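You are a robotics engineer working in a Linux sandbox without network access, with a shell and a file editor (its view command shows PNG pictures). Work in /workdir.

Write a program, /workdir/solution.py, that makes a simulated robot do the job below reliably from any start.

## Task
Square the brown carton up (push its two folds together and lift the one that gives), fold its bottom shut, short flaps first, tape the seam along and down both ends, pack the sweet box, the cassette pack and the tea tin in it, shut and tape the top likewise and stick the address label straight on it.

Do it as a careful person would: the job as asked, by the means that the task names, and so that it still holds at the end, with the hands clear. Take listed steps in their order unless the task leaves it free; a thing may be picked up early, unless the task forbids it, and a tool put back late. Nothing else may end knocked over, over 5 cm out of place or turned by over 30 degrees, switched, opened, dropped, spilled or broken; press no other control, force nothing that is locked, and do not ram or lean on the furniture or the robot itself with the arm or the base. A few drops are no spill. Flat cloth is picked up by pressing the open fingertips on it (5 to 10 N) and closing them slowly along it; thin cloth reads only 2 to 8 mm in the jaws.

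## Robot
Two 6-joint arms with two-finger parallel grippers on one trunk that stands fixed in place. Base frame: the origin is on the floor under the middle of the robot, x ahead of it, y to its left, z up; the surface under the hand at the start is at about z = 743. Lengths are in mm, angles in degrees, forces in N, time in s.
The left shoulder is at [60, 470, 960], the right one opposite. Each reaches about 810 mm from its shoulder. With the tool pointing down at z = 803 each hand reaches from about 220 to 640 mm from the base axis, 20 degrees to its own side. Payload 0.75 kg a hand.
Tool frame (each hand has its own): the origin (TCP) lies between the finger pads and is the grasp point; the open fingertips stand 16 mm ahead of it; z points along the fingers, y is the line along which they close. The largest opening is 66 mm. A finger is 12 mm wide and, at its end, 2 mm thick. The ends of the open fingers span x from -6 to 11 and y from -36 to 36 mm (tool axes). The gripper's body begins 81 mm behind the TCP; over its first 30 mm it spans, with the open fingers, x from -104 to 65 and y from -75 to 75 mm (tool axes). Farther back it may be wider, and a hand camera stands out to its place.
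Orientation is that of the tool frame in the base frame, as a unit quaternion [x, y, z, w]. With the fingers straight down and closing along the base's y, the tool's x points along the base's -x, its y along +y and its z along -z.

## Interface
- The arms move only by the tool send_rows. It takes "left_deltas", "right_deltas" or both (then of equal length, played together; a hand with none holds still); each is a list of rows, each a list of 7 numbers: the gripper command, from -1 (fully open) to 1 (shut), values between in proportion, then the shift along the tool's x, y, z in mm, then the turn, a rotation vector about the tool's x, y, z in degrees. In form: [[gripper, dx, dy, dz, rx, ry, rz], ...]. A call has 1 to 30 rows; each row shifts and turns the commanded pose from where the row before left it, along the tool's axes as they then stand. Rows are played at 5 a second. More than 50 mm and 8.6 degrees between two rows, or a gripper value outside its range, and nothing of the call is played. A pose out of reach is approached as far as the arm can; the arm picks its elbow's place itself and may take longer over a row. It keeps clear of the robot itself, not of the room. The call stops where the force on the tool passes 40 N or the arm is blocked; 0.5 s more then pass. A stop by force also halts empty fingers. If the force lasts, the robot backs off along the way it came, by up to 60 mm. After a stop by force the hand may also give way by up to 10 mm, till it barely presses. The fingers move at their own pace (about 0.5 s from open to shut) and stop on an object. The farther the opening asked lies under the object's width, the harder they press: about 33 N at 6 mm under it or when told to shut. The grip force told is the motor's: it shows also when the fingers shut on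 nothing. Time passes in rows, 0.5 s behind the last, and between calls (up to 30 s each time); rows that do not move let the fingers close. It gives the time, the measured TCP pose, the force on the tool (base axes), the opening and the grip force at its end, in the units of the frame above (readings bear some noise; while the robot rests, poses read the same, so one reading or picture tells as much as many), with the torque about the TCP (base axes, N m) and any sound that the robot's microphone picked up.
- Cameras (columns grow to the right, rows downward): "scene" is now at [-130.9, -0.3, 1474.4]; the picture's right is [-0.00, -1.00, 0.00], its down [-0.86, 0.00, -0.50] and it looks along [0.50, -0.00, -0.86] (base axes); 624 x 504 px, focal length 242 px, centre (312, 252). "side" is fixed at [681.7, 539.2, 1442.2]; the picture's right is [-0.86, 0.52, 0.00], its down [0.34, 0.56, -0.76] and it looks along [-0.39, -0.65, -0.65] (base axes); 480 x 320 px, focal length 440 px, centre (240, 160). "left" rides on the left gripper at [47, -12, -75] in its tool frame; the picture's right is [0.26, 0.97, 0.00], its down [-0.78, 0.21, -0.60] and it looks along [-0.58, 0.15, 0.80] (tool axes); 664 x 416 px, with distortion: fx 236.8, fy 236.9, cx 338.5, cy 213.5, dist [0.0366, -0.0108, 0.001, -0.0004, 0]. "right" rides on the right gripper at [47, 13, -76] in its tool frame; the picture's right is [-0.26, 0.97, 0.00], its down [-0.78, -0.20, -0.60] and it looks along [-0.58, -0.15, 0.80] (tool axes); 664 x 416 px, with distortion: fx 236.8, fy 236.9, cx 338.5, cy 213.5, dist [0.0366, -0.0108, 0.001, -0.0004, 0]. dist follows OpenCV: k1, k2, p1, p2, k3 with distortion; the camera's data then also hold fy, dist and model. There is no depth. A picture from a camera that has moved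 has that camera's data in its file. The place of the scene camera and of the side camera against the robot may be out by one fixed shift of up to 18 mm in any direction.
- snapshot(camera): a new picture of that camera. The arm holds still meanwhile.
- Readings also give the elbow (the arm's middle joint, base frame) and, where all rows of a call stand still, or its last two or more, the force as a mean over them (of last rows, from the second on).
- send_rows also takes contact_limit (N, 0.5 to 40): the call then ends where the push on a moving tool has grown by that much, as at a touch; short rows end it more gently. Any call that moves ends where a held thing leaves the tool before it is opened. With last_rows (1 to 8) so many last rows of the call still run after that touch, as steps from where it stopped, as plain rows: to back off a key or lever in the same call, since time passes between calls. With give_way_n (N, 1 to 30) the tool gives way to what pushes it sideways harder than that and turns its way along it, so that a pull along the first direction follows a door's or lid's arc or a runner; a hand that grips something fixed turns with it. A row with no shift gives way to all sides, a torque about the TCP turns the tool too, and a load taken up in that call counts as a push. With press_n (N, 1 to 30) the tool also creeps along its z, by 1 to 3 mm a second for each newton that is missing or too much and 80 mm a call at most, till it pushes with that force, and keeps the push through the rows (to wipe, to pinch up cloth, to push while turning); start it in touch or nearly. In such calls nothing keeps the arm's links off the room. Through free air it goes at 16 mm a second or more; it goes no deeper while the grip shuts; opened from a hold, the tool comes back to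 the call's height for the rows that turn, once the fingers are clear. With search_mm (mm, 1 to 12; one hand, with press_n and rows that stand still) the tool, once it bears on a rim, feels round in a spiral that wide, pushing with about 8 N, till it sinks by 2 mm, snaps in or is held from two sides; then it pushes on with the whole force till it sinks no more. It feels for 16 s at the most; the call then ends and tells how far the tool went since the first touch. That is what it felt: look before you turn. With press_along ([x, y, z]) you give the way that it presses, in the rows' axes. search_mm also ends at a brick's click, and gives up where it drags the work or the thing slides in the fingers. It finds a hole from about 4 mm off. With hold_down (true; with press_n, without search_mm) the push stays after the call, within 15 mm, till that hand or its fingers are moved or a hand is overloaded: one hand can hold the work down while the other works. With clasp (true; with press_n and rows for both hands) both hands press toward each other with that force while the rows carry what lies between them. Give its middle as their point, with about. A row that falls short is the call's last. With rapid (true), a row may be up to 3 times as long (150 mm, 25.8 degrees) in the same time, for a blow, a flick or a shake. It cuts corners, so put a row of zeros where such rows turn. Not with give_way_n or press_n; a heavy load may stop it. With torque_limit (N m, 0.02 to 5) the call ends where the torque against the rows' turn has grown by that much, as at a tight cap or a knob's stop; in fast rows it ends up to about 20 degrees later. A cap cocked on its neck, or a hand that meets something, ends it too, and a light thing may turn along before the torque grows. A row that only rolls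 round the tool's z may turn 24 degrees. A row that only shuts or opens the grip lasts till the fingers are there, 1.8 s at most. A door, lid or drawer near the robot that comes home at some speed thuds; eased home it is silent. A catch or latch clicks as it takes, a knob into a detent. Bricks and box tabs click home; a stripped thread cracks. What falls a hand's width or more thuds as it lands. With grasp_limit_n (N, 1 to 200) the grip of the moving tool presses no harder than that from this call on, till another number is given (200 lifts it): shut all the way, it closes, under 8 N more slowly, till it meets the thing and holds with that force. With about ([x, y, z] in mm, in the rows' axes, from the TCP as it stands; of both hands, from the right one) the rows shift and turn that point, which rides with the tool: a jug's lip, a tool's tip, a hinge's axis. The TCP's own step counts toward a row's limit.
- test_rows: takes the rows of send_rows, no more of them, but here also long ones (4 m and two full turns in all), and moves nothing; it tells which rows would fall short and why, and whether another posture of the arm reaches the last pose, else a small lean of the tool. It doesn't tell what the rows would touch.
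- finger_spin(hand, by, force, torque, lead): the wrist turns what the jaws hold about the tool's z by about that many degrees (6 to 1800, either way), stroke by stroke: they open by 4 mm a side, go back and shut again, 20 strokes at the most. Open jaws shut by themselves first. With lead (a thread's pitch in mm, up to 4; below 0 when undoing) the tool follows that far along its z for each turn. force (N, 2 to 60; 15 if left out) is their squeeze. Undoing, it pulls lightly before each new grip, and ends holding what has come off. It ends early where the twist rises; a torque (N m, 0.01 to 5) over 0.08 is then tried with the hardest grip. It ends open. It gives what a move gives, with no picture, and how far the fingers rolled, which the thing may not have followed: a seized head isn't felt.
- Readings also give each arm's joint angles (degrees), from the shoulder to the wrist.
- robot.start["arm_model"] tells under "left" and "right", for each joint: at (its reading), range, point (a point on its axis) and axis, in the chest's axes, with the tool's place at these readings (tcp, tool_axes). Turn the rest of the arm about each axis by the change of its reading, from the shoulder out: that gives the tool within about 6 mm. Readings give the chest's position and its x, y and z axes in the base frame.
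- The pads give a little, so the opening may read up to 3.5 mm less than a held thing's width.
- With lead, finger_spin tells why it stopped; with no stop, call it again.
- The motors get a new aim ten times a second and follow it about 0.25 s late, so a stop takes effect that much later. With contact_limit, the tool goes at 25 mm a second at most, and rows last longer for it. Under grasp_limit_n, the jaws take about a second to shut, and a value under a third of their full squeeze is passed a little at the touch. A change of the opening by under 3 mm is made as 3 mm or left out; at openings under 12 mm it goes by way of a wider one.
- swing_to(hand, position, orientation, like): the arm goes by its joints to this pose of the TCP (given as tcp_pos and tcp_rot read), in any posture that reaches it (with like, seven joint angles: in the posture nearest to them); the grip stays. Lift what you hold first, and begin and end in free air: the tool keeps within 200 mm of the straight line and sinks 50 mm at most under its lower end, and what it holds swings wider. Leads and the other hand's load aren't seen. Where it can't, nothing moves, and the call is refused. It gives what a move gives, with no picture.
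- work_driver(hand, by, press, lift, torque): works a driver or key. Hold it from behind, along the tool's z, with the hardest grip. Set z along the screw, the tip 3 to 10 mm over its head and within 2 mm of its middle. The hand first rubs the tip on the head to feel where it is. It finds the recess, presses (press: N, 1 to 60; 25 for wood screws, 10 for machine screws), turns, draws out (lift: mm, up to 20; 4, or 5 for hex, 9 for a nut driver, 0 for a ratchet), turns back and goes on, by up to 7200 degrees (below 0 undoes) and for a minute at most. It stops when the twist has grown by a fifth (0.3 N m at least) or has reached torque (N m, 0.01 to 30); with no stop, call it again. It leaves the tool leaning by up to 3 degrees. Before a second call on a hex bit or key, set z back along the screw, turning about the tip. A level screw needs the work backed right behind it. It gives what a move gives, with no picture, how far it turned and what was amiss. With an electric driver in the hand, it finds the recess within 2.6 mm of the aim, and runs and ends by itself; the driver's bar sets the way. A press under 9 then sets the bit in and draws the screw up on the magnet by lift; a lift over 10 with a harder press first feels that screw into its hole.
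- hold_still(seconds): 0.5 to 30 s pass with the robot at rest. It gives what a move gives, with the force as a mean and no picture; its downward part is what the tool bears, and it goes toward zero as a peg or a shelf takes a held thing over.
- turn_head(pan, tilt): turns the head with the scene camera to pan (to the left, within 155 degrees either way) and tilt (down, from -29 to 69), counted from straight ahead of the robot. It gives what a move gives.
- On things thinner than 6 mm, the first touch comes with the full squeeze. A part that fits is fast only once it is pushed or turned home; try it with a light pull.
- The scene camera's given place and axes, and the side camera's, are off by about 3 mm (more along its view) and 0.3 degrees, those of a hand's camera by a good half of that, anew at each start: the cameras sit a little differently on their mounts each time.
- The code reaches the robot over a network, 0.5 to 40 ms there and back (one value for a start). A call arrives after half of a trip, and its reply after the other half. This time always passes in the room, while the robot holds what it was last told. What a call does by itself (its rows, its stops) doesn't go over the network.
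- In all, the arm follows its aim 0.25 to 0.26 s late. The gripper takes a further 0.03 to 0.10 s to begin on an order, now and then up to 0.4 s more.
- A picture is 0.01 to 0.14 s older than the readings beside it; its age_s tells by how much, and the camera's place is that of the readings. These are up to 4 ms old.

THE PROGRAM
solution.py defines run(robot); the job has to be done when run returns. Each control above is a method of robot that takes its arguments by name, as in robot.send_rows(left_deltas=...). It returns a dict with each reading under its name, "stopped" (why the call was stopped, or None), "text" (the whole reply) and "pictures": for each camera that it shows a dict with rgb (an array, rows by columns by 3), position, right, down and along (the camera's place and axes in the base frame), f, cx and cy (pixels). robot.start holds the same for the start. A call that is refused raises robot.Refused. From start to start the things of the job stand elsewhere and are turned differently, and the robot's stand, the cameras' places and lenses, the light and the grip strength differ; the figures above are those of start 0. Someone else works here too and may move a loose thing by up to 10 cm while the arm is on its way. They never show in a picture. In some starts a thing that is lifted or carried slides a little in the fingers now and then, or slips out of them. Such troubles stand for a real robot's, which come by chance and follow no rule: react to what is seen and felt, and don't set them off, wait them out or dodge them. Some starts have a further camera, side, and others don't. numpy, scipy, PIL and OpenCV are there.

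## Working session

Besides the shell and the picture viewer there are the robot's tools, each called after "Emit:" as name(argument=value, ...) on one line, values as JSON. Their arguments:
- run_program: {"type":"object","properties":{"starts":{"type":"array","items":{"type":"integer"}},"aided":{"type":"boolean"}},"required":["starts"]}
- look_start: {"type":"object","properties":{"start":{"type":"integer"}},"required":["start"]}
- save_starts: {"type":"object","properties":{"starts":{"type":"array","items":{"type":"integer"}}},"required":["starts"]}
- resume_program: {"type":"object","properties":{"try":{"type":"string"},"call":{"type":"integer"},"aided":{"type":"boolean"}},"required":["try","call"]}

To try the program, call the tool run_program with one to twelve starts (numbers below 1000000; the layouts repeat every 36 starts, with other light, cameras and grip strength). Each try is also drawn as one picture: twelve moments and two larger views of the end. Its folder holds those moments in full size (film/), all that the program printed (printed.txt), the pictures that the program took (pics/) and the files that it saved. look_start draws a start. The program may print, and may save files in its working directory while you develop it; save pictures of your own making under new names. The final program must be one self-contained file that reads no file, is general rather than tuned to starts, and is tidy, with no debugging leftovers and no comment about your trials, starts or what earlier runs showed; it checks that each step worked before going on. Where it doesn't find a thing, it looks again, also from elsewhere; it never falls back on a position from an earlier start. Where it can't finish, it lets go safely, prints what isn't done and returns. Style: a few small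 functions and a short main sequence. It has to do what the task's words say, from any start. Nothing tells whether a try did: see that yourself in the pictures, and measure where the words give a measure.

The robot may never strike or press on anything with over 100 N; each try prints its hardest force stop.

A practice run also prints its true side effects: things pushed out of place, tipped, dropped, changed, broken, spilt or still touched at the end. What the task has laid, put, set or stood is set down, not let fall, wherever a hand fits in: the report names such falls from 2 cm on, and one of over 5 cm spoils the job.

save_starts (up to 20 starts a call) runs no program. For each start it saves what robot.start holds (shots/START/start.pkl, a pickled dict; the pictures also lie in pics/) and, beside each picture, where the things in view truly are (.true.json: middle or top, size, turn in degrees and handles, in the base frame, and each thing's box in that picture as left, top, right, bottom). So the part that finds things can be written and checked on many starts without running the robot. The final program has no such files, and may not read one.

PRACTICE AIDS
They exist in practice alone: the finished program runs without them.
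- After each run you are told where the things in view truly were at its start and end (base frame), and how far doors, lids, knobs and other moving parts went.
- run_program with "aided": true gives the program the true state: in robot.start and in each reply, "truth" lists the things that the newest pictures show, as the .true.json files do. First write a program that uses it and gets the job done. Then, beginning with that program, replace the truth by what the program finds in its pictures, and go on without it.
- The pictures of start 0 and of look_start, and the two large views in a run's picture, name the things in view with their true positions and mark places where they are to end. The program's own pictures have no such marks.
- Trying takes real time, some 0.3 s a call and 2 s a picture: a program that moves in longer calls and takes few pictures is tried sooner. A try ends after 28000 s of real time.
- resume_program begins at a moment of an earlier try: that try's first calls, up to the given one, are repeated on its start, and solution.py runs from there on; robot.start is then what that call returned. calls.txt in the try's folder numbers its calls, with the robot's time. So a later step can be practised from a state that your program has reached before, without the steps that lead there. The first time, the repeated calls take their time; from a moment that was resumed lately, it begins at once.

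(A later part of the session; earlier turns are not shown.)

View /workdir/v/m.png

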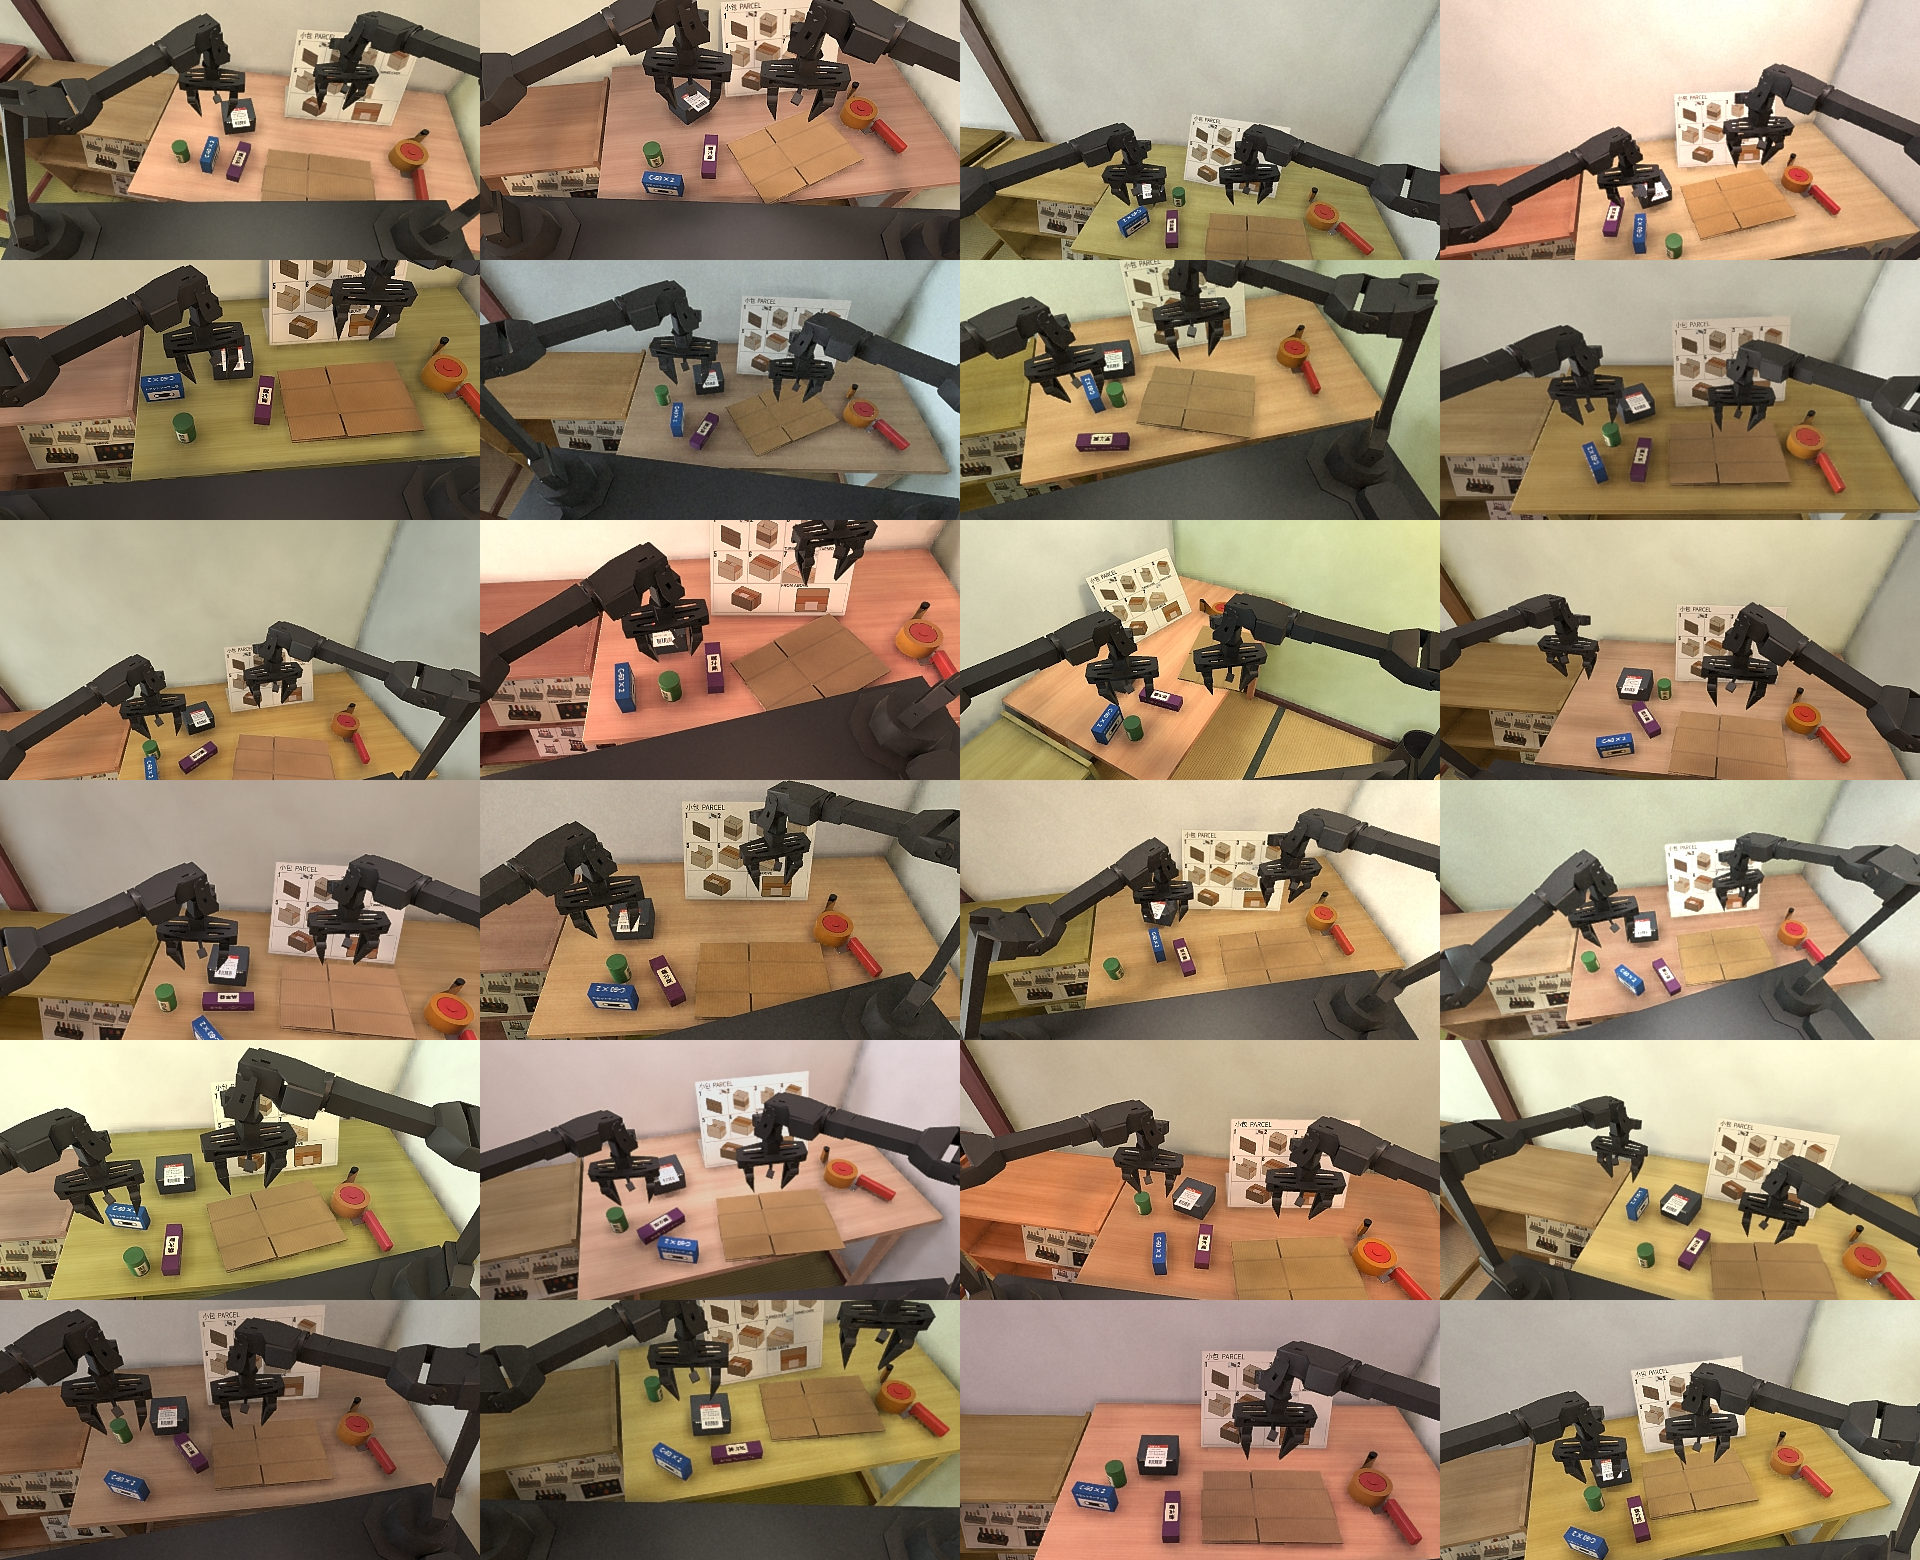

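View /workdir/v/s0.png

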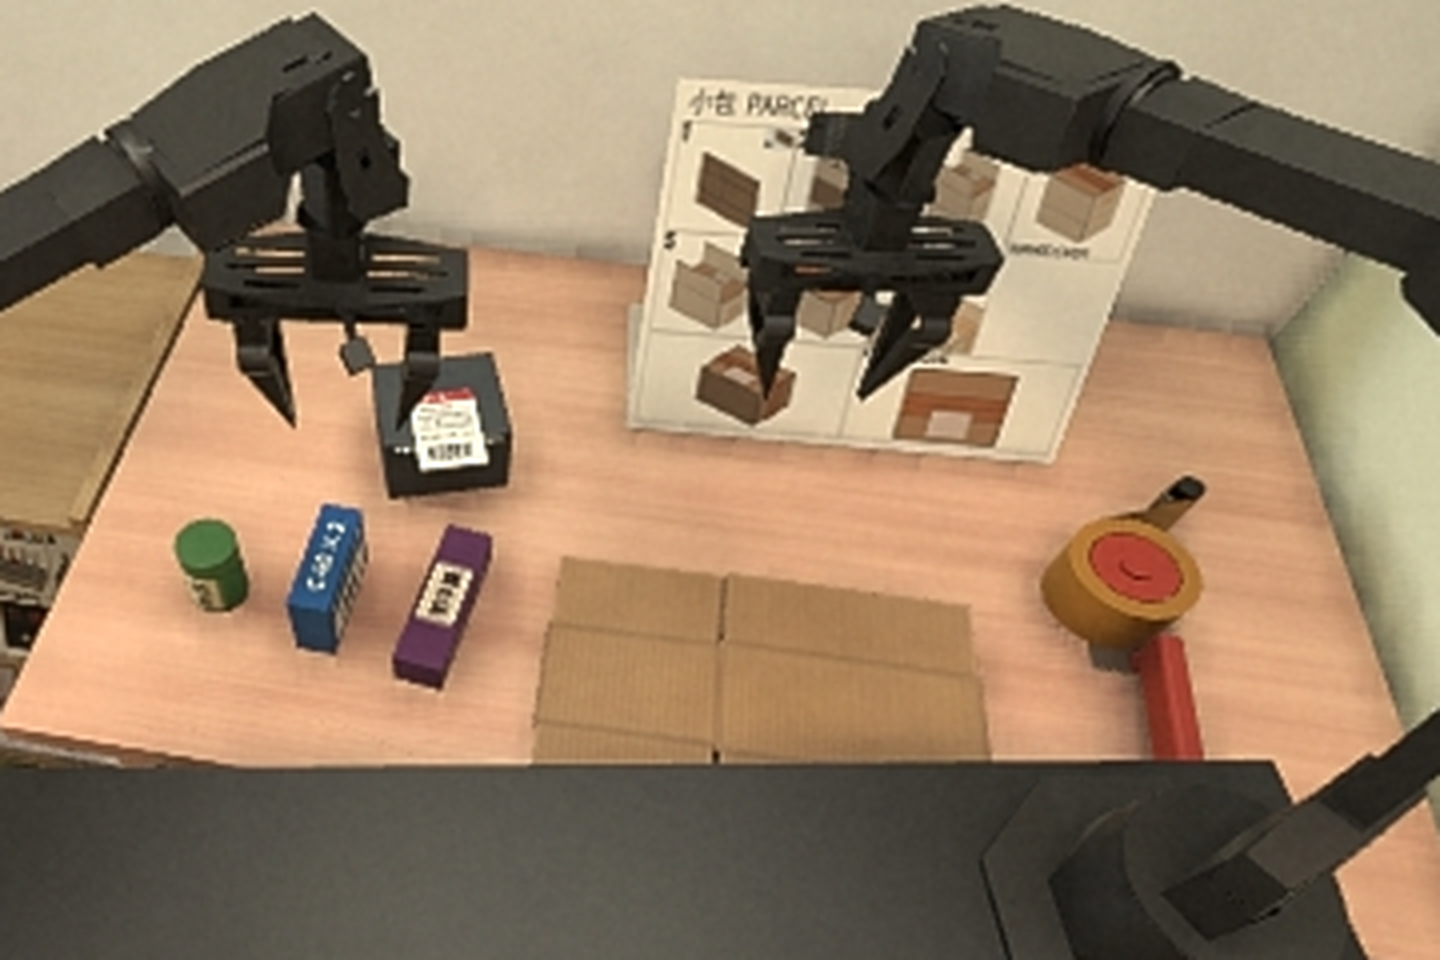

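```bash
cd /workdir && sed -n 120,400p /tmp/all.txt | grep -v "inside\|address"; python3 -c "import mujoco; print(mujoco.__version__)"
```

```text
14 ['scene', 'right', 'left', 'side'] [353.4, 24.4, 984.2] [337.0, -288.8, 1028.8]
     brown carton [332.0, -266.0, 732.0] [220.0, 106.0, 4.0] -92.0 [731.0, 734.0]
     sweet box [373.0, -13.0, 749.0] [150.0, 44.0, 36.0] -170.0 [731.0, 767.0]
     cassette pack [429.0, 81.0, 766.0] [110.0, 36.0, 70.0] -171.0 [731.0, 801.0]
     tea tin [347.0, 237.0, 766.0] [54.0, 54.0, 70.0] 58.0 [731.0, 801.0]
     label feeder [611.0, 60.0, 768.0] [120.0, 118.0, 75.0] -112.0 [731.0, 806.0]
     brown carton leaflet [695.0, -262.0, 863.0] [420.0, 193.0, 265.0] -100.0 [731.0, 996.0]
15 ['scene', 'right', 'left', 'side'] [290.0, 8.0, 1042.5] [367.1, -386.1, 982.7]
     brown carton [369.0, -318.0, 734.0] [220.0, 106.0, 4.0] -101.0 [732.0, 736.0]
     sweet box [319.0, -130.0, 750.0] [150.0, 44.0, 36.0] 11.0 [732.0, 768.0]
     cassette pack [336.0, 0.0, 767.0] [110.0, 36.0, 70.0] -149.0 [732.0, 802.0]
     tea tin [465.0, 123.0, 767.0] [54.0, 54.0, 70.0] 87.0 [732.0, 802.0]
     brown carton leaflet [684.0, -475.0, 865.0] [420.0, 193.0, 265.0] -101.0 [732.0, 998.0]
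     red tape gun [309.0, -705.0, 761.0] [307.0, 125.0, 58.0] -1.0 [732.0, 790.0]
16 ['scene', 'right', 'left', 'side'] [325.5, 138.9, 1005.3] [266.4, -116.6, 1086.3]
     brown carton [408.0, -167.0, 745.0] [220.0, 106.0, 4.0] -87.0 [744.0, 747.0]
     sweet box [375.0, 65.0, 762.0] [150.0, 44.0, 36.0] 169.0 [744.0, 780.0]
     cassette pack [509.0, 180.0, 779.0] [110.0, 36.0, 70.0] -112.0 [744.0, 814.0]
     tea tin [345.0, 160.0, 779.0] [54.0, 54.0, 70.0] 25.0 [744.0, 814.0]
     label feeder [653.0, 23.0, 781.0] [120.0, 118.0, 75.0] -95.0 [744.0, 819.0]
17 ['scene', 'right', 'left', 'side'] [392.7, 142.6, 965.2] [376.2, -181.4, 996.3]
     brown carton [461.0, -183.0, 739.0] [220.0, 106.0, 4.0] -89.0 [737.0, 740.0]
     sweet box [471.0, 109.0, 755.0] [150.0, 44.0, 36.0] -56.0 [737.0, 773.0]
     cassette pack [362.0, 54.0, 772.0] [110.0, 36.0, 70.0] 76.0 [737.0, 807.0]
     tea tin [492.0, 245.0, 772.0] [54.0, 54.0, 70.0] -9.0 [737.0, 807.0]
     label feeder [685.0, 100.0, 774.0] [120.0, 118.0, 75.0] -73.0 [737.0, 812.0]
18 ['scene', 'right', 'left', 'side'] [363.4, 207.8, 1016.4] [329.0, -130.5, 1020.7]
     brown carton [324.0, -134.0, 744.0] [220.0, 106.0, 4.0] -80.0 [742.0, 745.0]
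     sweet box [392.0, 78.0, 760.0] [150.0, 44.0, 36.0] 1.0 [742.0, 778.0]
     cassette pack [334.0, 205.0, 777.0] [110.0, 36.0, 70.0] -168.0 [742.0, 812.0]
     tea tin [532.0, 314.0, 777.0] [54.0, 54.0, 70.0] -45.0 [742.0, 812.0]
     label feeder [577.0, 139.0, 779.0] [120.0, 118.0, 75.0] -109.0 [742.0, 817.0]
     red tape gun [387.0, -463.0, 771.0] [307.0, 125.0, 58.0] 28.0 [742.0, 800.0]
19 ['scene', 'right', 'left', 'side'] [430.3, 346.3, 993.7] [346.7, -68.2, 968.9]
     brown carton [357.0, -69.0, 744.0] [220.0, 106.0, 4.0] -75.0 [742.0, 746.0]
     sweet box [402.0, 111.0, 760.0] [150.0, 44.0, 36.0] 166.0 [742.0, 778.0]
     cassette pack [527.0, 364.0, 777.0] [110.0, 36.0, 70.0] 175.0 [742.0, 812.0]
     tea tin [319.0, 251.0, 777.0] [54.0, 54.0, 70.0] -9.0 [742.0, 812.0]
     label feeder [566.0, 209.0, 780.0] [120.0, 118.0, 75.0] -104.0 [742.0, 817.0]
     brown carton leaflet [768.0, -67.0, 875.0] [420.0, 193.0, 265.0] -89.0 [742.0, 1008.0]
20 ['scene', 'right', 'left', 'side'] [324.5, 142.2, 1048.8] [334.0, -117.8, 1004.5]
     brown carton [436.0, -144.0, 747.0] [220.0, 106.0, 4.0] -95.0 [745.0, 748.0]
     sweet box [465.0, 33.0, 763.0] [150.0, 44.0, 36.0] -156.0 [745.0, 781.0]
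     cassette pack [362.0, 226.0, 780.0] [110.0, 36.0, 70.0] -119.0 [745.0, 815.0]
     tea tin [586.0, 249.0, 780.0] [54.0, 54.0, 70.0] 137.0 [745.0, 815.0]
     label feeder [619.0, 85.0, 782.0] [120.0, 118.0, 75.0] -95.0 [745.0, 820.0]
21 ['scene', 'right', 'left', 'side'] [348.6, 63.3, 1022.9] [368.1, -279.6, 1089.8]
     brown carton [586.0, -251.0, 733.0] [220.0, 106.0, 4.0] -83.0 [731.0, 735.0]
     sweet box [389.0, -47.0, 749.0] [150.0, 44.0, 36.0] 100.0 [731.0, 767.0]
     cassette pack [341.0, 137.0, 766.0] [110.0, 36.0, 70.0] -122.0 [731.0, 801.0]
     tea tin [634.0, 230.0, 766.0] [54.0, 54.0, 70.0] 72.0 [731.0, 801.0]
     label feeder [517.0, 35.0, 769.0] [120.0, 118.0, 75.0] -83.0 [731.0, 806.0]
22 ['scene', 'right', 'left', 'side'] [352.7, 684.7, 1002.5] [358.9, -215.1, 1034.7]
     sweet box [414.0, -7.0, 768.0] [150.0, 44.0, 36.0] -6.0 [750.0, 786.0]
     cassette pack [493.0, 200.0, 785.0] [110.0, 36.0, 70.0] -109.0 [750.0, 820.0]
     tea tin [574.0, 147.0, 785.0] [54.0, 54.0, 70.0] 122.0 [750.0, 820.0]
     label feeder [636.0, 18.0, 787.0] [120.0, 118.0, 75.0] -98.0 [750.0, 825.0]
23 ['scene', 'right', 'left', 'side'] [331.4, 124.1, 989.4] [331.7, -123.5, 1029.6]
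     brown carton [501.0, -79.0, 734.0] [220.0, 106.0, 4.0] -85.0 [732.0, 736.0]
     sweet box [364.0, 54.0, 750.0] [150.0, 44.0, 36.0] 10.0 [732.0, 768.0]
     cassette pack [284.0, 200.0, 767.0] [110.0, 36.0, 70.0] 62.0 [732.0, 802.0]
     tea tin [443.0, 190.0, 767.0] [54.0, 54.0, 70.0] 88.0 [732.0, 802.0]
     label feeder [570.0, 138.0, 770.0] [120.0, 118.0, 75.0] -82.0 [732.0, 807.0]
24 ['scene', 'right', 'left', 'side'] [364.7, 205.1, 1043.8] [335.9, -110.9, 997.6]
     brown carton [422.0, -131.0, 740.0] [220.0, 106.0, 4.0] -92.0 [738.0, 741.0]
     sweet box [373.0, 61.0, 756.0] [150.0, 44.0, 36.0] 0.0 [738.0, 774.0]
     cassette pack [364.0, 234.0, 773.0] [110.0, 36.0, 70.0] 50.0 [738.0, 808.0]
     tea tin [560.0, 238.0, 773.0] [54.0, 54.0, 70.0] -143.0 [738.0, 808.0]
     label feeder [590.0, 110.0, 775.0] [120.0, 118.0, 75.0] -92.0 [738.0, 813.0]
25 ['scene', 'right', 'left', 'side'] [379.2, 360.8, 1060.8] [346.5, -70.3, 996.9]
     brown carton [471.0, -12.0, 748.0] [220.0, 106.0, 4.0] -89.0 [746.0, 750.0]
     sweet box [412.0, 379.0, 764.0] [150.0, 44.0, 36.0] -68.0 [746.0, 782.0]
     cassette pack [334.0, 143.0, 781.0] [110.0, 36.0, 70.0] 17.0 [746.0, 816.0]
     tea tin [302.0, 329.0, 781.0] [54.0, 54.0, 70.0] 2.0 [746.0, 816.0]
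     label feeder [511.0, 216.0, 784.0] [120.0, 118.0, 75.0] -94.0 [746.0, 821.0]
     red tape gun [456.0, -384.0, 775.0] [307.0, 125.0, 58.0] 9.0 [746.0, 804.0]
26 ['scene', 'right', 'left', 'side'] [389.1, 625.1, 1026.6] [313.0, -278.2, 1080.7]
     sweet box [431.0, -60.0, 757.0] [150.0, 44.0, 36.0] 0.0 [739.0, 775.0]
     cassette pack [391.0, 48.0, 774.0] [110.0, 36.0, 70.0] 159.0 [739.0, 809.0]
     tea tin [530.0, 141.0, 774.0] [54.0, 54.0, 70.0] 170.0 [739.0, 809.0]
27 ['scene', 'right', 'left', 'side'] [282.4, 68.0, 1049.2] [411.1, -252.2, 1019.0]
     brown carton [483.0, -235.0, 741.0] [220.0, 106.0, 4.0] -55.0 [739.0, 743.0]
     sweet box [462.0, 60.0, 757.0] [150.0, 44.0, 36.0] 52.0 [739.0, 775.0]
     cassette pack [313.0, 37.0, 774.0] [110.0, 36.0, 70.0] 5.0 [739.0, 809.0]
     tea tin [427.0, 192.0, 774.0] [54.0, 54.0, 70.0] 27.0 [739.0, 809.0]
     label feeder [635.0, 52.0, 777.0] [120.0, 118.0, 75.0] -60.0 [739.0, 814.0]
28 ['scene', 'right', 'left', 'side'] [270.6, 105.0, 1076.2] [265.5, -116.2, 1078.9]
     brown carton [410.0, -155.0, 737.0] [220.0, 106.0, 4.0] -97.0 [735.0, 739.0]
     sweet box [378.0, 40.0, 753.0] [150.0, 44.0, 36.0] -5.0 [735.0, 771.0]
     cassette pack [358.0, 217.0, 770.0] [110.0, 36.0, 70.0] 132.0 [735.0, 805.0]
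     tea tin [526.0, 212.0, 770.0] [54.0, 54.0, 70.0] 23.0 [735.0, 805.0]
29 ['scene', 'right', 'left', 'side'] [342.6, 90.2, 1033.3] [358.7, -215.1, 1020.2]
     brown carton [367.0, -205.0, 745.0] [220.0, 106.0, 4.0] -73.0 [743.0, 746.0]
     sweet box [563.0, -137.0, 761.0] [150.0, 44.0, 36.0] 71.0 [743.0, 779.0]
     cassette pack [342.0, 30.0, 778.0] [110.0, 36.0, 70.0] -46.0 [743.0, 813.0]
     tea tin [425.0, 212.0, 778.0] [54.0, 54.0, 70.0] -13.0 [743.0, 813.0]
     label feeder [594.0, 80.0, 780.0] [120.0, 118.0, 75.0] -116.0 [743.0, 818.0]
     brown carton leaflet [733.0, -293.0, 876.0] [420.0, 193.0, 265.0] -91.0 [743.0, 1008.0]
30 ['scene', 'right', 'left', 'side'] [379.4, 175.9, 996.0] [319.8, -152.2, 1067.5]
     brown carton [450.0, -129.0, 736.0] [220.0, 106.0, 4.0] -90.0 [735.0, 738.0]
     sweet box [336.0, 71.0, 753.0] [150.0, 44.0, 36.0] 90.0 [735.0, 771.0]
     cassette pack [433.0, 174.0, 770.0] [110.0, 36.0, 70.0] 106.0 [735.0, 805.0]
     tea tin [453.0, 56.0, 770.0] [54.0, 54.0, 70.0] -87.0 [735.0, 805.0]
     label feeder [605.0, 157.0, 772.0] [120.0, 118.0, 75.0] -99.0 [735.0, 810.0]
31 ['scene', 'right', 'left', 'side'] [396.1, 603.6, 966.9] [331.8, -332.2, 1007.3]
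     sweet box [381.0, -94.0, 767.0] [150.0, 44.0, 36.0] -5.0 [749.0, 785.0]
     cassette pack [375.0, 6.0, 784.0] [110.0, 36.0, 70.0] -135.0 [749.0, 819.0]
     tea tin [613.0, 44.0, 784.0] [54.0, 54.0, 70.0] 45.0 [749.0, 819.0]
     red tape gun [377.0, -679.0, 778.0] [307.0, 125.0, 58.0] 3.0 [749.0, 807.0]
     label feeder [603.0, -67.0, 787.0] [120.0, 118.0, 75.0] -97.0 [749.0, 824.0]
     brown carton leaflet [736.0, -426.0, 882.0] [420.0, 193.0, 265.0] -97.0 [749.0, 1015.0]
32 ['scene', 'right', 'left', 'side'] [382.3, 169.3, 976.1] [388.9, -151.1, 974.8]
     brown carton [457.0, -144.0, 749.0] [220.0, 106.0, 4.0] -109.0 [748.0, 751.0]
     sweet box [356.0, 95.0, 766.0] [150.0, 44.0, 36.0] -111.0 [748.0, 784.0]
     cassette pack [410.0, 289.0, 783.0] [110.0, 36.0, 70.0] 103.0 [748.0, 818.0]
     tea tin [483.0, 170.0, 783.0] [54.0, 54.0, 70.0] 24.0 [748.0, 818.0]
     label feeder [640.0, 117.0, 785.0] [120.0, 118.0, 75.0] -90.0 [748.0, 823.0]
     brown carton leaflet [714.0, -207.0, 880.0] [420.0, 193.0, 265.0] -99.0 [748.0, 1013.0]
33 ['scene', 'right', 'left', 'side'] [386.9, 238.4, 999.9] [336.7, -108.5, 989.5]
     brown carton [467.0, -90.0, 738.0] [220.0, 106.0, 4.0] -58.0 [736.0, 740.0]
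     sweet box [414.0, 139.0, 754.0] [150.0, 44.0, 36.0] 3.0 [736.0, 772.0]
     cassette pack [474.0, 254.0, 771.0] [110.0, 36.0, 70.0] 0.0 [736.0, 806.0]
     tea tin [475.0, 333.0, 771.0] [54.0, 54.0, 70.0] -92.0 [736.0, 806.0]
     label feeder [707.0, 158.0, 774.0] [120.0, 118.0, 75.0] -103.0 [736.0, 811.0]
34 ['scene', 'right', 'left', 'side'] [341.4, 95.8, 1037.2] [354.4, -221.9, 1077.4]
     brown carton [453.0, -255.0, 732.0] [220.0, 106.0, 4.0] -78.0 [731.0, 734.0]
     sweet box [385.0, -52.0, 749.0] [150.0, 44.0, 36.0] -149.0 [731.0, 767.0]
     cassette pack [549.0, 152.0, 766.0] [110.0, 36.0, 70.0] 73.0 [731.0, 801.0]
     tea tin [403.0, 196.0, 766.0] [54.0, 54.0, 70.0] -142.0 [731.0, 801.0]
     label feeder [598.0, -16.0, 768.0] [120.0, 118.0, 75.0] -92.0 [731.0, 806.0]
35 ['scene', 'right', 'left', 'side'] [349.2, 57.0, 969.5] [367.9, -291.4, 1080.8]
     brown carton [359.0, -215.0, 744.0] [220.0, 106.0, 4.0] -107.0 [742.0, 746.0]
     sweet box [346.0, 10.0, 760.0] [150.0, 44.0, 36.0] -10.0 [742.0, 778.0]
     cassette pack [369.0, 123.0, 777.0] [110.0, 36.0, 70.0] 155.0 [742.0, 812.0]
     tea tin [387.0, 235.0, 777.0] [54.0, 54.0, 70.0] -138.0 [742.0, 812.0]
     label feeder [566.0, 98.0, 780.0] [120.0, 118.0, 75.0] -97.0 [742.0, 817.0]
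     brown carton leaflet [706.0, -230.0, 875.0] [420.0, 193.0, 265.0] -80.0 [742.0, 1008.0]
3.10.0
```

```bash
mkdir -p /workdir/dev && cd /workdir && cat > dev/lib0.py <<'EOF'
import numpy as np, pickle, time
from scipy.spatial.transform import Rotation as Rot
np.set_printoptions(precision=1, suppress=True, linewidth=170)
def unit(v):
    v=np.asarray(v,float); return v/np.linalg.norm(v)
def frame(z,x=None,y=None):
    z=unit(z)
    if x is not None:
        x=np.asarray(x,float); x=unit(x-z*(x@z)); y=np.cross(z,x)
    else:
        y=np.asarray(y,float); y=unit(y-z*(y@z)); x=np.cross(y,z)
    return np.column_stack([x,y,z])
class Bot:
    def __init__(s,robot):
        s.r=robot; s.last=robot.start; s.cmd={}; s.g={}
        for h in('left','right'):
            s.cmd[h]=s.pose(h); s.g[h]=-1 if s.last[h+'_width']>60 else 1
    def pose(s,h):
        return np.array(s.last[h+'_tcp_pos']),Rot.from_quat(s.last[h+'_tcp_rot']).as_matrix()
    def rows(s,h,p,R,g,n):
        p0,R0=s.cmd[h]; rv=Rot.from_matrix(R0.T@R).as_rotvec(); out=[]
        for i in range(n):
            Ri=R0@Rot.from_rotvec(rv*i/n).as_matrix()
            out.append([float(g)]+list(map(float,Ri.T@(p-p0)/n))+list(map(float,np.degrees(rv/n))))
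        return out
    def go(s,h,p=None,R=None,g=None,step=35,turn=7,**kw):
        p0,R0=s.cmd[h]; p=p0 if p is None else np.array(p,float); R=R0 if R is None else R
        if g is not None: s.g[h]=g
        n=max(1,int(np.ceil(max(np.linalg.norm(p-p0)/step,np.degrees(Rot.from_matrix(R0.T@R).magnitude())/turn))))
        rows=s.rows(h,p,R,s.g[h],n)
        for i in range(0,n,30):
            s.last=s.r.send_rows(**{h+'_deltas':rows[i:i+30]},**kw)
        s.cmd[h]=(p,R); pm,Rm=s.pose(h)
        print(h,'t',s.last['t'],'cmd',p,'err',pm-p,np.degrees(Rot.from_matrix(Rm@R.T).as_rotvec()),'F',s.last[h+'_wrist_force'],'q',s.last[h+'_joint angles'],s.last['stopped'],list(s.last.get('pictures',{})))
CAMP={'left':np.array([47,-12,-75.]),'right':np.array([47,13,-76.])}
CAMA={'left':unit([-.58,.15,.8]),'right':unit([-.58,-.15,.8])}
def truth(rep): return {t['name']:t for t in rep.get('truth',[])} if isinstance(rep.get('truth'),list) else rep.get('truth')
EOF
cat dev/lib0.py > solution.py; cat >> solution.py <<'EOF'
def run(robot):
    b=Bot(robot)
    print([k for k in robot.start], dir(robot))
    print(robot.start.get('truth'))
    D=frame([0,0,-1],x=[-1,0,0])
    b.go('left',[300,400,1000],D)
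    print(b.last['text'])
    b.go('right',[300,-500,1050],D)
    r=robot.snapshot(camera='scene'); print(r.keys()); print(r['text']); print(r.get('truth'))
    # leaflet
    for p in ([560,-200,960],[560,-80,960],[560,-140,900]):
        R=frame([0.45,0,-0.9],x=[-1,0,0])
        b.go('right',p,R); robot.snapshot(camera='right')
    G=np.array([465,-440,768.])
    for yaw,tilt,d in ((0,-30,190),(60,0,190),(120,0,190),(-60,0,190),(-120,0,190),(0,20,200)):
        R=Rot.from_euler('z',yaw,degrees=True).as_matrix()@Rot.from_euler('y',-tilt,degrees=True).as_matrix()@D
        p=G+[50,0,0]-R@CAMA['right']*d-R@CAMP['right']
        p[2]=max(p[2],850)
        b.go('right',p,R); r=robot.snapshot(camera='right')
    print(r.get('truth'))
    print(robot.test_rows(right_deltas=[[-1,-500,0,0,0,0,0]])['text'])
EOF
```

```text
(no output)
```

Emit:
run_program(starts=[7], aided=true)

```text
start 7: the program ran to its end; ended at 30 s after 22 calls; force stops 0; side effects: none; picture: runs/003_start7/film.png
truly, at the start (base frame, mm): brown carton middle [487.0, -89.0, 740.0], turned -90.0 degrees; sweet box middle [449.0, 106.0, 757.0], turned -6.0 degrees; brown carton inside top [440.0, -89.0, 817.0], turned -90.0 degrees; cassette pack middle [425.0, 245.0, 774.0], turned 27.0 degrees; tea tin middle [538.0, 209.0, 774.0], turned 133.0 degrees; address label middle [652.0, 129.0, 814.0], turned -65.0 degrees; brown carton back bottom flap middle [395.0, -239.0, 750.0], turned to 0.0 degrees (shut 90.0, open 0.0); brown carton front bottom flap middle [396.0, -89.0, 740.0], turned to 0.0 degrees (shut 90.0, open 0.0); brown carton left bottom flap middle [400.0, -54.0, 747.0], turned to 0.0 degrees (shut 90.0, open 0.0); brown carton back wall middle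 [486.0, -239.0, 750.0], turned to 178.0 degrees (shut 90.0, open 0.0); brown carton left wall middle [487.0, -54.0, 747.0], turned to 2.0 degrees (shut 90.0, open 0.0); brown carton back top flap middle [578.0, -240.0, 750.0], turned to 0.0 degrees (shut 90.0, open 0.0); brown carton front top flap middle [578.0, -90.0, 740.0], turned to 0.0 degrees (shut 90.0, open 0.0); brown carton left top flap middle [574.0, -54.0, 747.0], turned to 0.0 degrees (shut 90.0, open 0.0); red tape gun middle [465.0, -440.0, 768.0], turned 6.0 degrees; label feeder middle [687.0, 145.0, 776.0], turned -65.0 degrees
truly, at the end (base frame, mm): brown carton middle [487.0, -89.0, 740.0], turned -90.0 degrees; sweet box middle [449.0, 106.0, 757.0], turned -6.0 degrees; brown carton inside top [440.0, -89.0, 817.0], turned -90.0 degrees; cassette pack middle [425.0, 245.0, 774.0], turned 27.0 degrees; tea tin middle [538.0, 209.0, 774.0], turned 133.0 degrees; address label middle [652.0, 129.0, 814.0], turned -65.0 degrees; red tape gun middle [465.0, -440.0, 768.0], turned 6.0 degrees; brown carton right bottom flap middle [399.0, -274.0, 743.0], turned to -0.0 degrees (shut 90.0, open 0.0); brown carton right wall middle [486.0, -275.0, 743.0], turned to 2.0 degrees (shut 90.0, open 0.0); brown carton back bottom flap middle [395.0, -239.0, 750.0], turned to 0.0 degrees (shut 90.0, open 0.0); brown carton back wall middle [486.0, -239.0, 750.0], turned to 178.0 degrees (shut 90.0, open 0.0); brown carton right top flap middle [574.0, -275.0, 743.0], turned to -0.0 degrees (shut 90.0, open 0.0); brown carton back top flap middle [578.0, -240.0, 750.0], turned to 0.0 degrees (shut 90.0, open 0.0); brown carton front bottom flap middle [396.0, -89.0, 740.0], turned to 0.0 degrees (shut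 90.0, open 0.0); brown carton left bottom flap middle [400.0, -54.0, 747.0], turned to 0.0 degrees (shut 90.0, open 0.0); brown carton front top flap middle [578.0, -90.0, 740.0], turned to 0.0 degrees (shut 90.0, open 0.0)
truly, parts that move: brown carton back bottom flap turns from 90 (shut) to 0 (open) degrees: 0 at the start, 0 to 0 on the way, 0 at the end; brown carton front bottom flap turns from 90 (shut) to 0 (open) degrees: 0 at the start, 0 to 0 on the way, 0 at the end; brown carton left bottom flap turns from 90 (shut) to 0 (open) degrees: 0 at the start, 0 to 0 on the way, 0 at the end; brown carton back wall turns from 90 (shut) to 0 (open) degrees: 178 at the start, 178 to 178 on the way, 178 at the end; brown carton left wall turns from 90 (shut) to 0 (open) degrees: 2 at the start, 2 to 2 on the way, 2 at the end; brown carton back top flap turns from 90 (shut) to 0 (open) degrees: 0 at the start, 0 to 0 on the way, 0 at the end; brown carton front top flap turns from 90 (shut) to 0 (open) degrees: 0 at the start, 0 to 0 on the way, 0 at the end; brown carton left top flap turns from 90 (shut) to 0 (open) degrees: 0 at the start, 0 to 0 on the way, 0 at the end
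70.0], 'yaw': 133.0, 'tilt': 0, 'foot_top_z': [739.0, 809.0]}, {'name': 'address label', 'centre': [652.0, 129.0, 814.0], 'size': [60.0, 90.0, 0.0], 'yaw': -65.0, 'tilt': 0, 'foot_top_z': [813.0, 815.0]}, {'name': 'red tape gun', 'centre': [465.0, -440.0, 768.0], 'size': [307.0, 125.0, 58.0], 'yaw': 6.0, 'tilt': 0, 'foot_top_z': [739.0, 797.0], 'handles': [[374.0, -467.0, 768.0]]}, {'name': 'brown carton right bottom flap', 'centre': [399.0, -274.0, 743.0], 'handles': [[369.0, -250.0, 742.0]], 'moves': 'turns', 'axis': [0.0, 1.0, -0.03], 'pivot': [437.0, -274.0, 743.0], 'now': -0.0, 'shut_open': [90.0, 0.0]}, {'name': 'brown carton right wall', 'centre': [486.0, -275.0, 743.0], 'moves': 'turns', 'axis': [-1.0, 0.0, 0.0], 'pivot': [487.0, -199.0, 742.0], 'now': 2.0, 'shut_open': [90.0, 0.0]}, {'name': 'brown carton back bottom flap', 'centre': [395.0, -239.0, 750.0], 'handles': [[365.0, -274.0, 750.0]], 'moves': 'turns', 'axis': [0.0, -1.0, 0.0], 'pivot': [433.0, -239.0, 750.0], 'now': 0.0, 'shut_open': [90.0, 0.0]}, {'name': 'brown carton back wall', 'centre': [486.0, -239.0, 750.0], 'moves': 'turns', 'axis': [-1.0, 0.0, 0.0], 'pivot': [486.0, -349.0, 748.0], 'now': 178.0, 'shut_open': [90.0, 0.0]}, {'name': 'brown carton right top flap', 'centre': [574.0, -275.0, 743.0], 'handles': [[604.0, -275.0, 743.0]], 'moves': 'turns', 'axis': [0.0, -1.0, 0.03], 'pivot': [536.0, -274.0, 743.0], 'now': -0.0, 'shut_open': [90.0, 0.0]}, {'name': 'brown carton back top flap', 'centre': [578.0, -240.0, 750.0], 'handles': [[608.0, -240.0, 750.0]], 'moves': 'turns', 'axis': [0.0, 1.0, 0.0], 'pivot': [540.0, -239.0, 750.0], 'now': 0.0, 'shut_open': [90.0, 0.0]}, {'name': 'brown carton front bottom flap', 'centre': [396.0, -89.0, 740.0], 'handles': [[366.0, -53.0, 740.0]], 'moves': 'turns',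 'axis': [0.0, 1.0, 0.0], 'pivot': [434.0, -89.0, 740.0], 'now': 0.0, 'shut_open': [90.0, 0.0]}, {'name': 'brown carton left bottom flap', 'centre': [400.0, -54.0, 747.0], 'handles': [[370.0, -78.0, 748.0]], 'moves': 'turns', 'axis': [0.0, -1.0, 0.03], 'pivot': [438.0, -54.0, 747.0], 'now': 0.0, 'shut_open': [90.0, 0.0]}, {'name': 'brown carton front top flap', 'centre': [578.0, -90.0, 740.0], 'handles': [[608.0, -90.0, 740.0]], 'moves': 'turns', 'axis': [0.0, -1.0, 0.0], 'pivot': [540.0, -89.0, 740.0], 'now': 0.0, 'shut_open': [90.0, 0.0]}]
right hand would fall short: row 1 (row 1: the arm is stretched; short by 199.0 mm and 0.0 degrees; no clear posture reaches the last pose from here)
```

```bash
cd /workdir; ls -R runs/003_start7 | head -70; cut -c1-330 runs/003_start7/printed.txt; head -c 1500 runs/003_start7/calls.txt
```

```text
runs/003_start7:
calls.txt
film
film.png
pics
printed.txt
solution.py

runs/003_start7/film:
00_0s.png
01_5s.png
02_5s.png
03_10s.png
04_10s.png
05_18s.png
06_18s.png
07_23s.png
08_23s.png
09_30s.png
10_30s.png
11_30s.png

runs/003_start7/pics:
000_left.json
000_left.png
000_right.json
000_right.png
000_scene.json
000_scene.png
000_side.json
000_side.png
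003_scene.json
003_scene.png
005_right.json
005_right.png
007_right.json
007_right.png
010_right.json
010_right.png
012_right.json
012_right.png
014_right.json
014_right.png
017_right.json
017_right.png
020_right.json
020_right.png
022_right.json
022_right.png
025_right.json
025_right.png
['stopped', 'text', 't', 'left_tcp_pos', 'left_tcp_rot', 'left_wrist_force', 'left_torque', 'left_width', 'left_grip_force', 'left_joint angles', 'left_elbow', 'right_tcp_pos', 'right_tcp_rot', 'right_wrist_force', 'right_torque', 'right_width', 'right_grip_force', 'right_joint angles', 'right_elbow', 'chest position', 'chest ax
[{'name': 'brown carton', 'centre': [487.0, -89.0, 740.0], 'size': [220.0, 106.0, 4.0], 'yaw': -90.0, 'tilt': 0, 'foot_top_z': [739.0, 742.0]}, {'name': 'sweet box', 'centre': [449.0, 106.0, 757.0], 'size': [150.0, 44.0, 36.0], 'yaw': -6.0, 'tilt': 0, 'foot_top_z': [739.0, 775.0]}, {'name': 'brown carton inside', 'top': [440.0, 
left t 2.0 cmd [ 300.  400. 1000.] err [ 1.2 -3.  -0.3] [-0.3  0.3 -0.1] F [4.3, -1.3, 1.3] q [16.5, -18.8, 0.0, 121.1, 0.4, 78.0, 16.3] None []
t: 2.0
left_tcp_pos: [301.2, 397.0, 999.7]
left_tcp_rot: [0.001, 1.0, -0.003, -0.003]
left_wrist_force: [4.3, -1.3, 1.3]
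left_torque: [0.06, 0.04, 0.0]
left_width: 65.9
left_grip_force: 0.1
left_joint angles: [16.5, -18.8, 0.0, 121.1, 0.4, 78.0, 16.3]
left_elbow: [21.1, 481.0, 1263.0]
right_tcp_pos: [390.6, -148.3, 965.7]
right_tcp_rot: [0.0, 1.0, -0.005, -0.004]
right_wrist_force: [1.6, 1.4, 0.2]
right_torque: [-0.07, 0.05, 0.01]
right_width: 65.9
right_grip_force: 0.0
right_joint angles: [44.2, 22.1, 0.0, 77.4, -0.1, 81.3, 44.2]
right_elbow: [181.0, -353.0, 1214.9]
left joints allow a turn about the tool's z of: [190.0, -160.0]
chest position: [-0.1, -0.0, 960.0]
chest axes: [[1.0, 0.0, 0.0], [0.0, 1.0, 0.0], [0.0, 0.0, 1.0]]
head pan, tilt: [-1.3, 49.5]
right t 4.7 cmd [ 300. -500. 1050.] err [-0.2  2.  -2.9] [0.7 0.3 0.3] F [2.4, 0.1, -0.2] q [-7.2, -21.8, 0.0, 114.5, 0.7, 87.9, -7.6] None []
dict_keys(['stopped', 'text', 'taken', 'truth', 'pictures'])
taken
[{'name': 'brown carton', 'centre': [487.0, -89.0, 740.0], 'size': [220.0, 106.0, 4.0], 'yaw': -90.0, 'tilt': 0, 'foot_top_z': [739.0, 742.0]}, {'name': 'sweet box', 'centre': [449.0, 106.0, 757.0], 'size': [150.0, 44.0, 36.0], 'yaw': -6.0, 'tilt': 0, 'foot_top_z': [739.0, 775.0]}, {'name': 'brown carton inside', 'top': [440.0, 
right t 7.8 cmd [ 560. -200.  960.] err [-2.1 -1.8  3.3] [ 0.4  0.4 -0. ] F [-4.9, -3.5, -0.9] q [33.1, 28.2, 0.0, 72.1, -16.1, 58.3, 39.1] None []
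right t 9.2 cmd [560. -80. 960.] err [-0.4 -1.4  1.7] [0.2 0.2 0.1] F [-8.2, -6.9, -2.1] q [43.4, 49.3, 0.0, 34.9, -18.1, 76.5, 44.5] None []
right t 10.3 cmd [ 560. -140.  900.] err [ -1.6   2.3 -16.6] [-0.8  1.6  0. ] F [7.2, 5.0, -0.9] q [39.0, 41.6, 0.0, 63.9, -19.3, 56.6, 46.8] None []
right t 12.7 cmd [ 498.3 -424.5  865.5] err [-0.6  5.   2.1] [ 0.6 -0.2 -0.1] F [-7.2, -1.1, -0.4] q [5.1, 44.7, 0.0, 62.9, 3.2, 102.2, 4.9] None []
right t 15.3 cmd [ 469.9 -487.   850. ] err [-1.2  3.7 -9.9] [0.7 1.8 0.2] F [5.4, -0.1, -1.4] q [-2.1, 22.7, 0.0, 102.7, 0.7, 56.4, -62.6] None []
right t 17.7 cmd [ 533.2 -502.5  850. ] err [-2.5  4.5  0.4] [0.9 0.3 0.1] F [-5.8, 0.9, -0.1] q [-3.7, 31.0, 0.0, 86.1, 0.9, 63.2, -124.3] None []
right t 23.4 cmd [ 496.8 -377.5  850. ] err [-1.1 -0.5 -9.8] [0.3 1.5 0.4] F [4.7, -0.2, -2.8] q [11.6, 28.2, 0.0, 93.2, 0.9, 60.0, 70.7] None []
right t 25.8 cmd [ 560.1 -393.   850. ] err [-2.4  3.6  1.8] [0.8 0.  0.8] F [-6.2, -0.2, -0.1] q [8.8, 36.5, 0.0, 75.9, 0.9, 67.4, 127.7] None []
right t 30.0 cmd [ 421.3 -423.   850. ] err [-1.5  3.  -4.5] [0.7 1.1 0.2] F [3.8, 0.4, -1.5] q [9.1, 6.3, 0.0, 130.1, -5.3, 25.0, 13.4] None []
[{'name': 'brown carton', 'centre': [487.0, -89.0, 740.0], 'size': [220.0, 106.0, 4.0], 'yaw': -90.0, 'tilt': 0, 'foot_top_z': [739.0, 742.0]}, {'name': 'sweet box', 'centre': [449.0, 106.0, 757.0], 'size': [150.0, 44.0, 36.0], 'yaw': -6.0, 'tilt': 0, 'foot_top_z': [739.0, 775.0]}, {'name': 'brown carton inside', 'top': [440.0, 
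right hand would fall short: row 1 (row 1: the arm is stretched; short by 199.0 mm and 0.0 degrees; no clear posture reaches the last pose from here)
1 2.0 s send_rows
2 4.7 s send_rows
3 4.7 s snapshot
4 7.8 s send_rows
5 7.8 s snapshot
6 9.2 s send_rows
7 9.2 s snapshot
8 10.3 s send_rows
9 10.4 s snapshot
10 12.7 s send_rows
11 12.7 s snapshot
12 15.3 s send_rows
13 15.3 s snapshot
14 17.7 s send_rows
15 17.7 s snapshot
16 23.4 s send_rows
17 23.5 s snapshot
18 25.8 s send_rows
19 25.8 s snapshot
20 30.0 s send_rows
21 30.0 s snapshot
22 30.1 s test_rows
```

View /workdir/runs/003_start7/film.png

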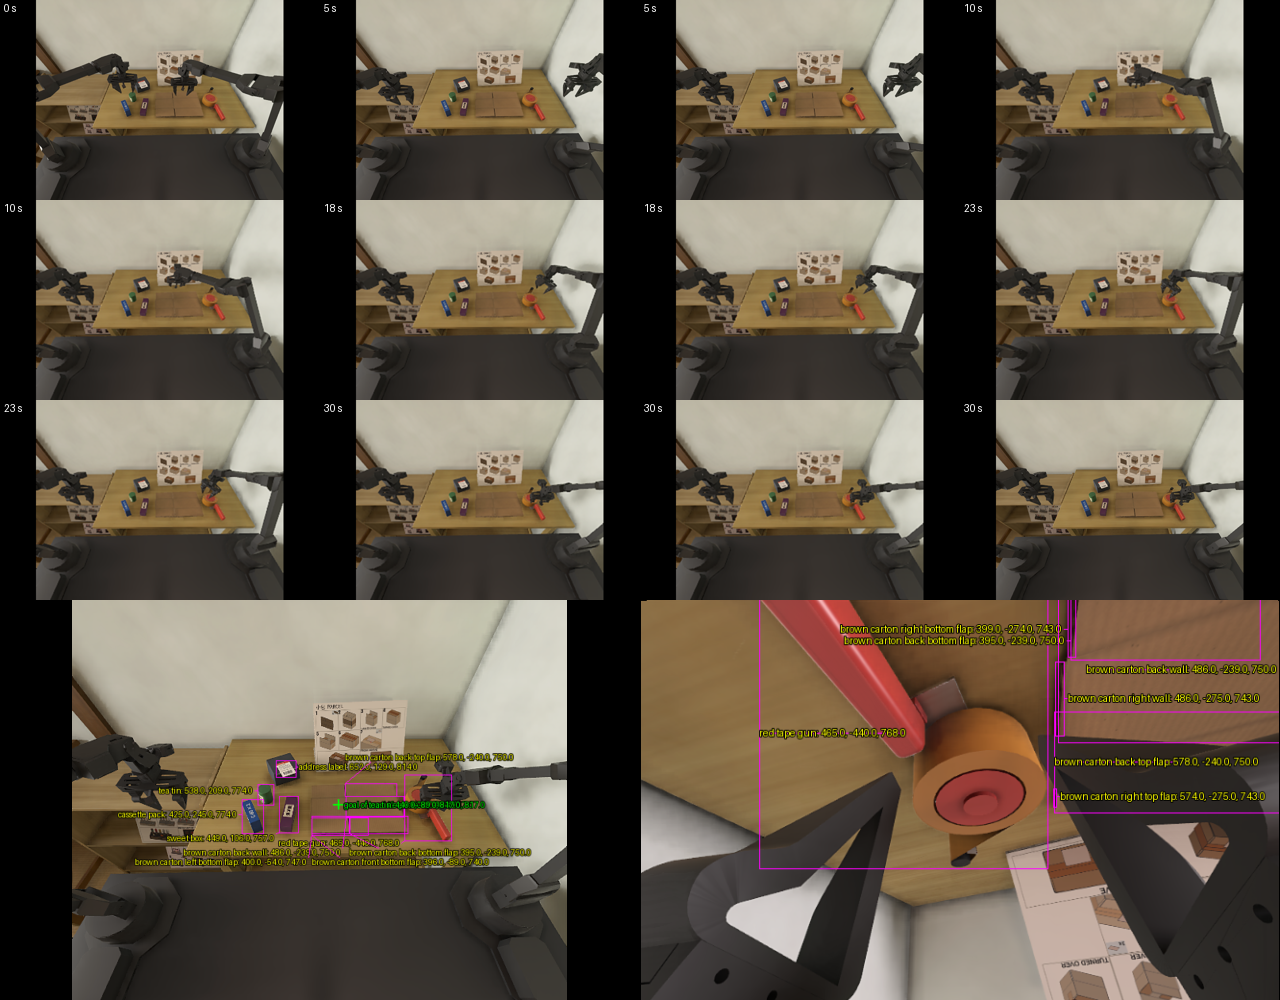

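```bash
cd /workdir && cat > dev/mont.py <<'EOF'
import sys,glob
from PIL import Image, ImageDraw
# usage: mont.py out cols scale files...   (file may have :x0,y0,x1,y1 crop and @r to rotate 180)
out,cols,sc=sys.argv[1],int(sys.argv[2]),float(sys.argv[3]); ims=[]
for a in sys.argv[4:]:
    rot='@r' in a; a=a.replace('@r',''); f,_,c=a.partition(':')
    for g in sorted(glob.glob(f)):
        im=Image.open(g).convert('RGB')
        if c: im=im.crop(tuple(map(int,c.split(','))))
        if rot: im=im.rotate(180)
        im=im.resize((int(im.width*sc),int(im.height*sc)),Image.LANCZOS)
        ImageDraw.Draw(im).text((3,3),g.split('/')[-1][:-4],fill=(0,255,255)); ims.append(im)
w=max(i.width for i in ims);h=max(i.height for i in ims)
W=Image.new('RGB',(w*cols,h*((len(ims)+cols-1)//cols)))
for k,i in enumerate(ims): W.paste(i,(k%cols*w,k//cols*h))
W.save(out); print(W.size)
EOF
P=runs/003_start7/pics; python3 dev/mont.py v/a.png 2 1.2 "$P/01[247]_right.png" "$P/02*_right.png"; python3 dev/mont.py v/b.png 2 1.2 "$P/00[57]_right.png@r" "$P/010_right.png@r"
```

```text
(1592, 1497)
(1592, 998)
```

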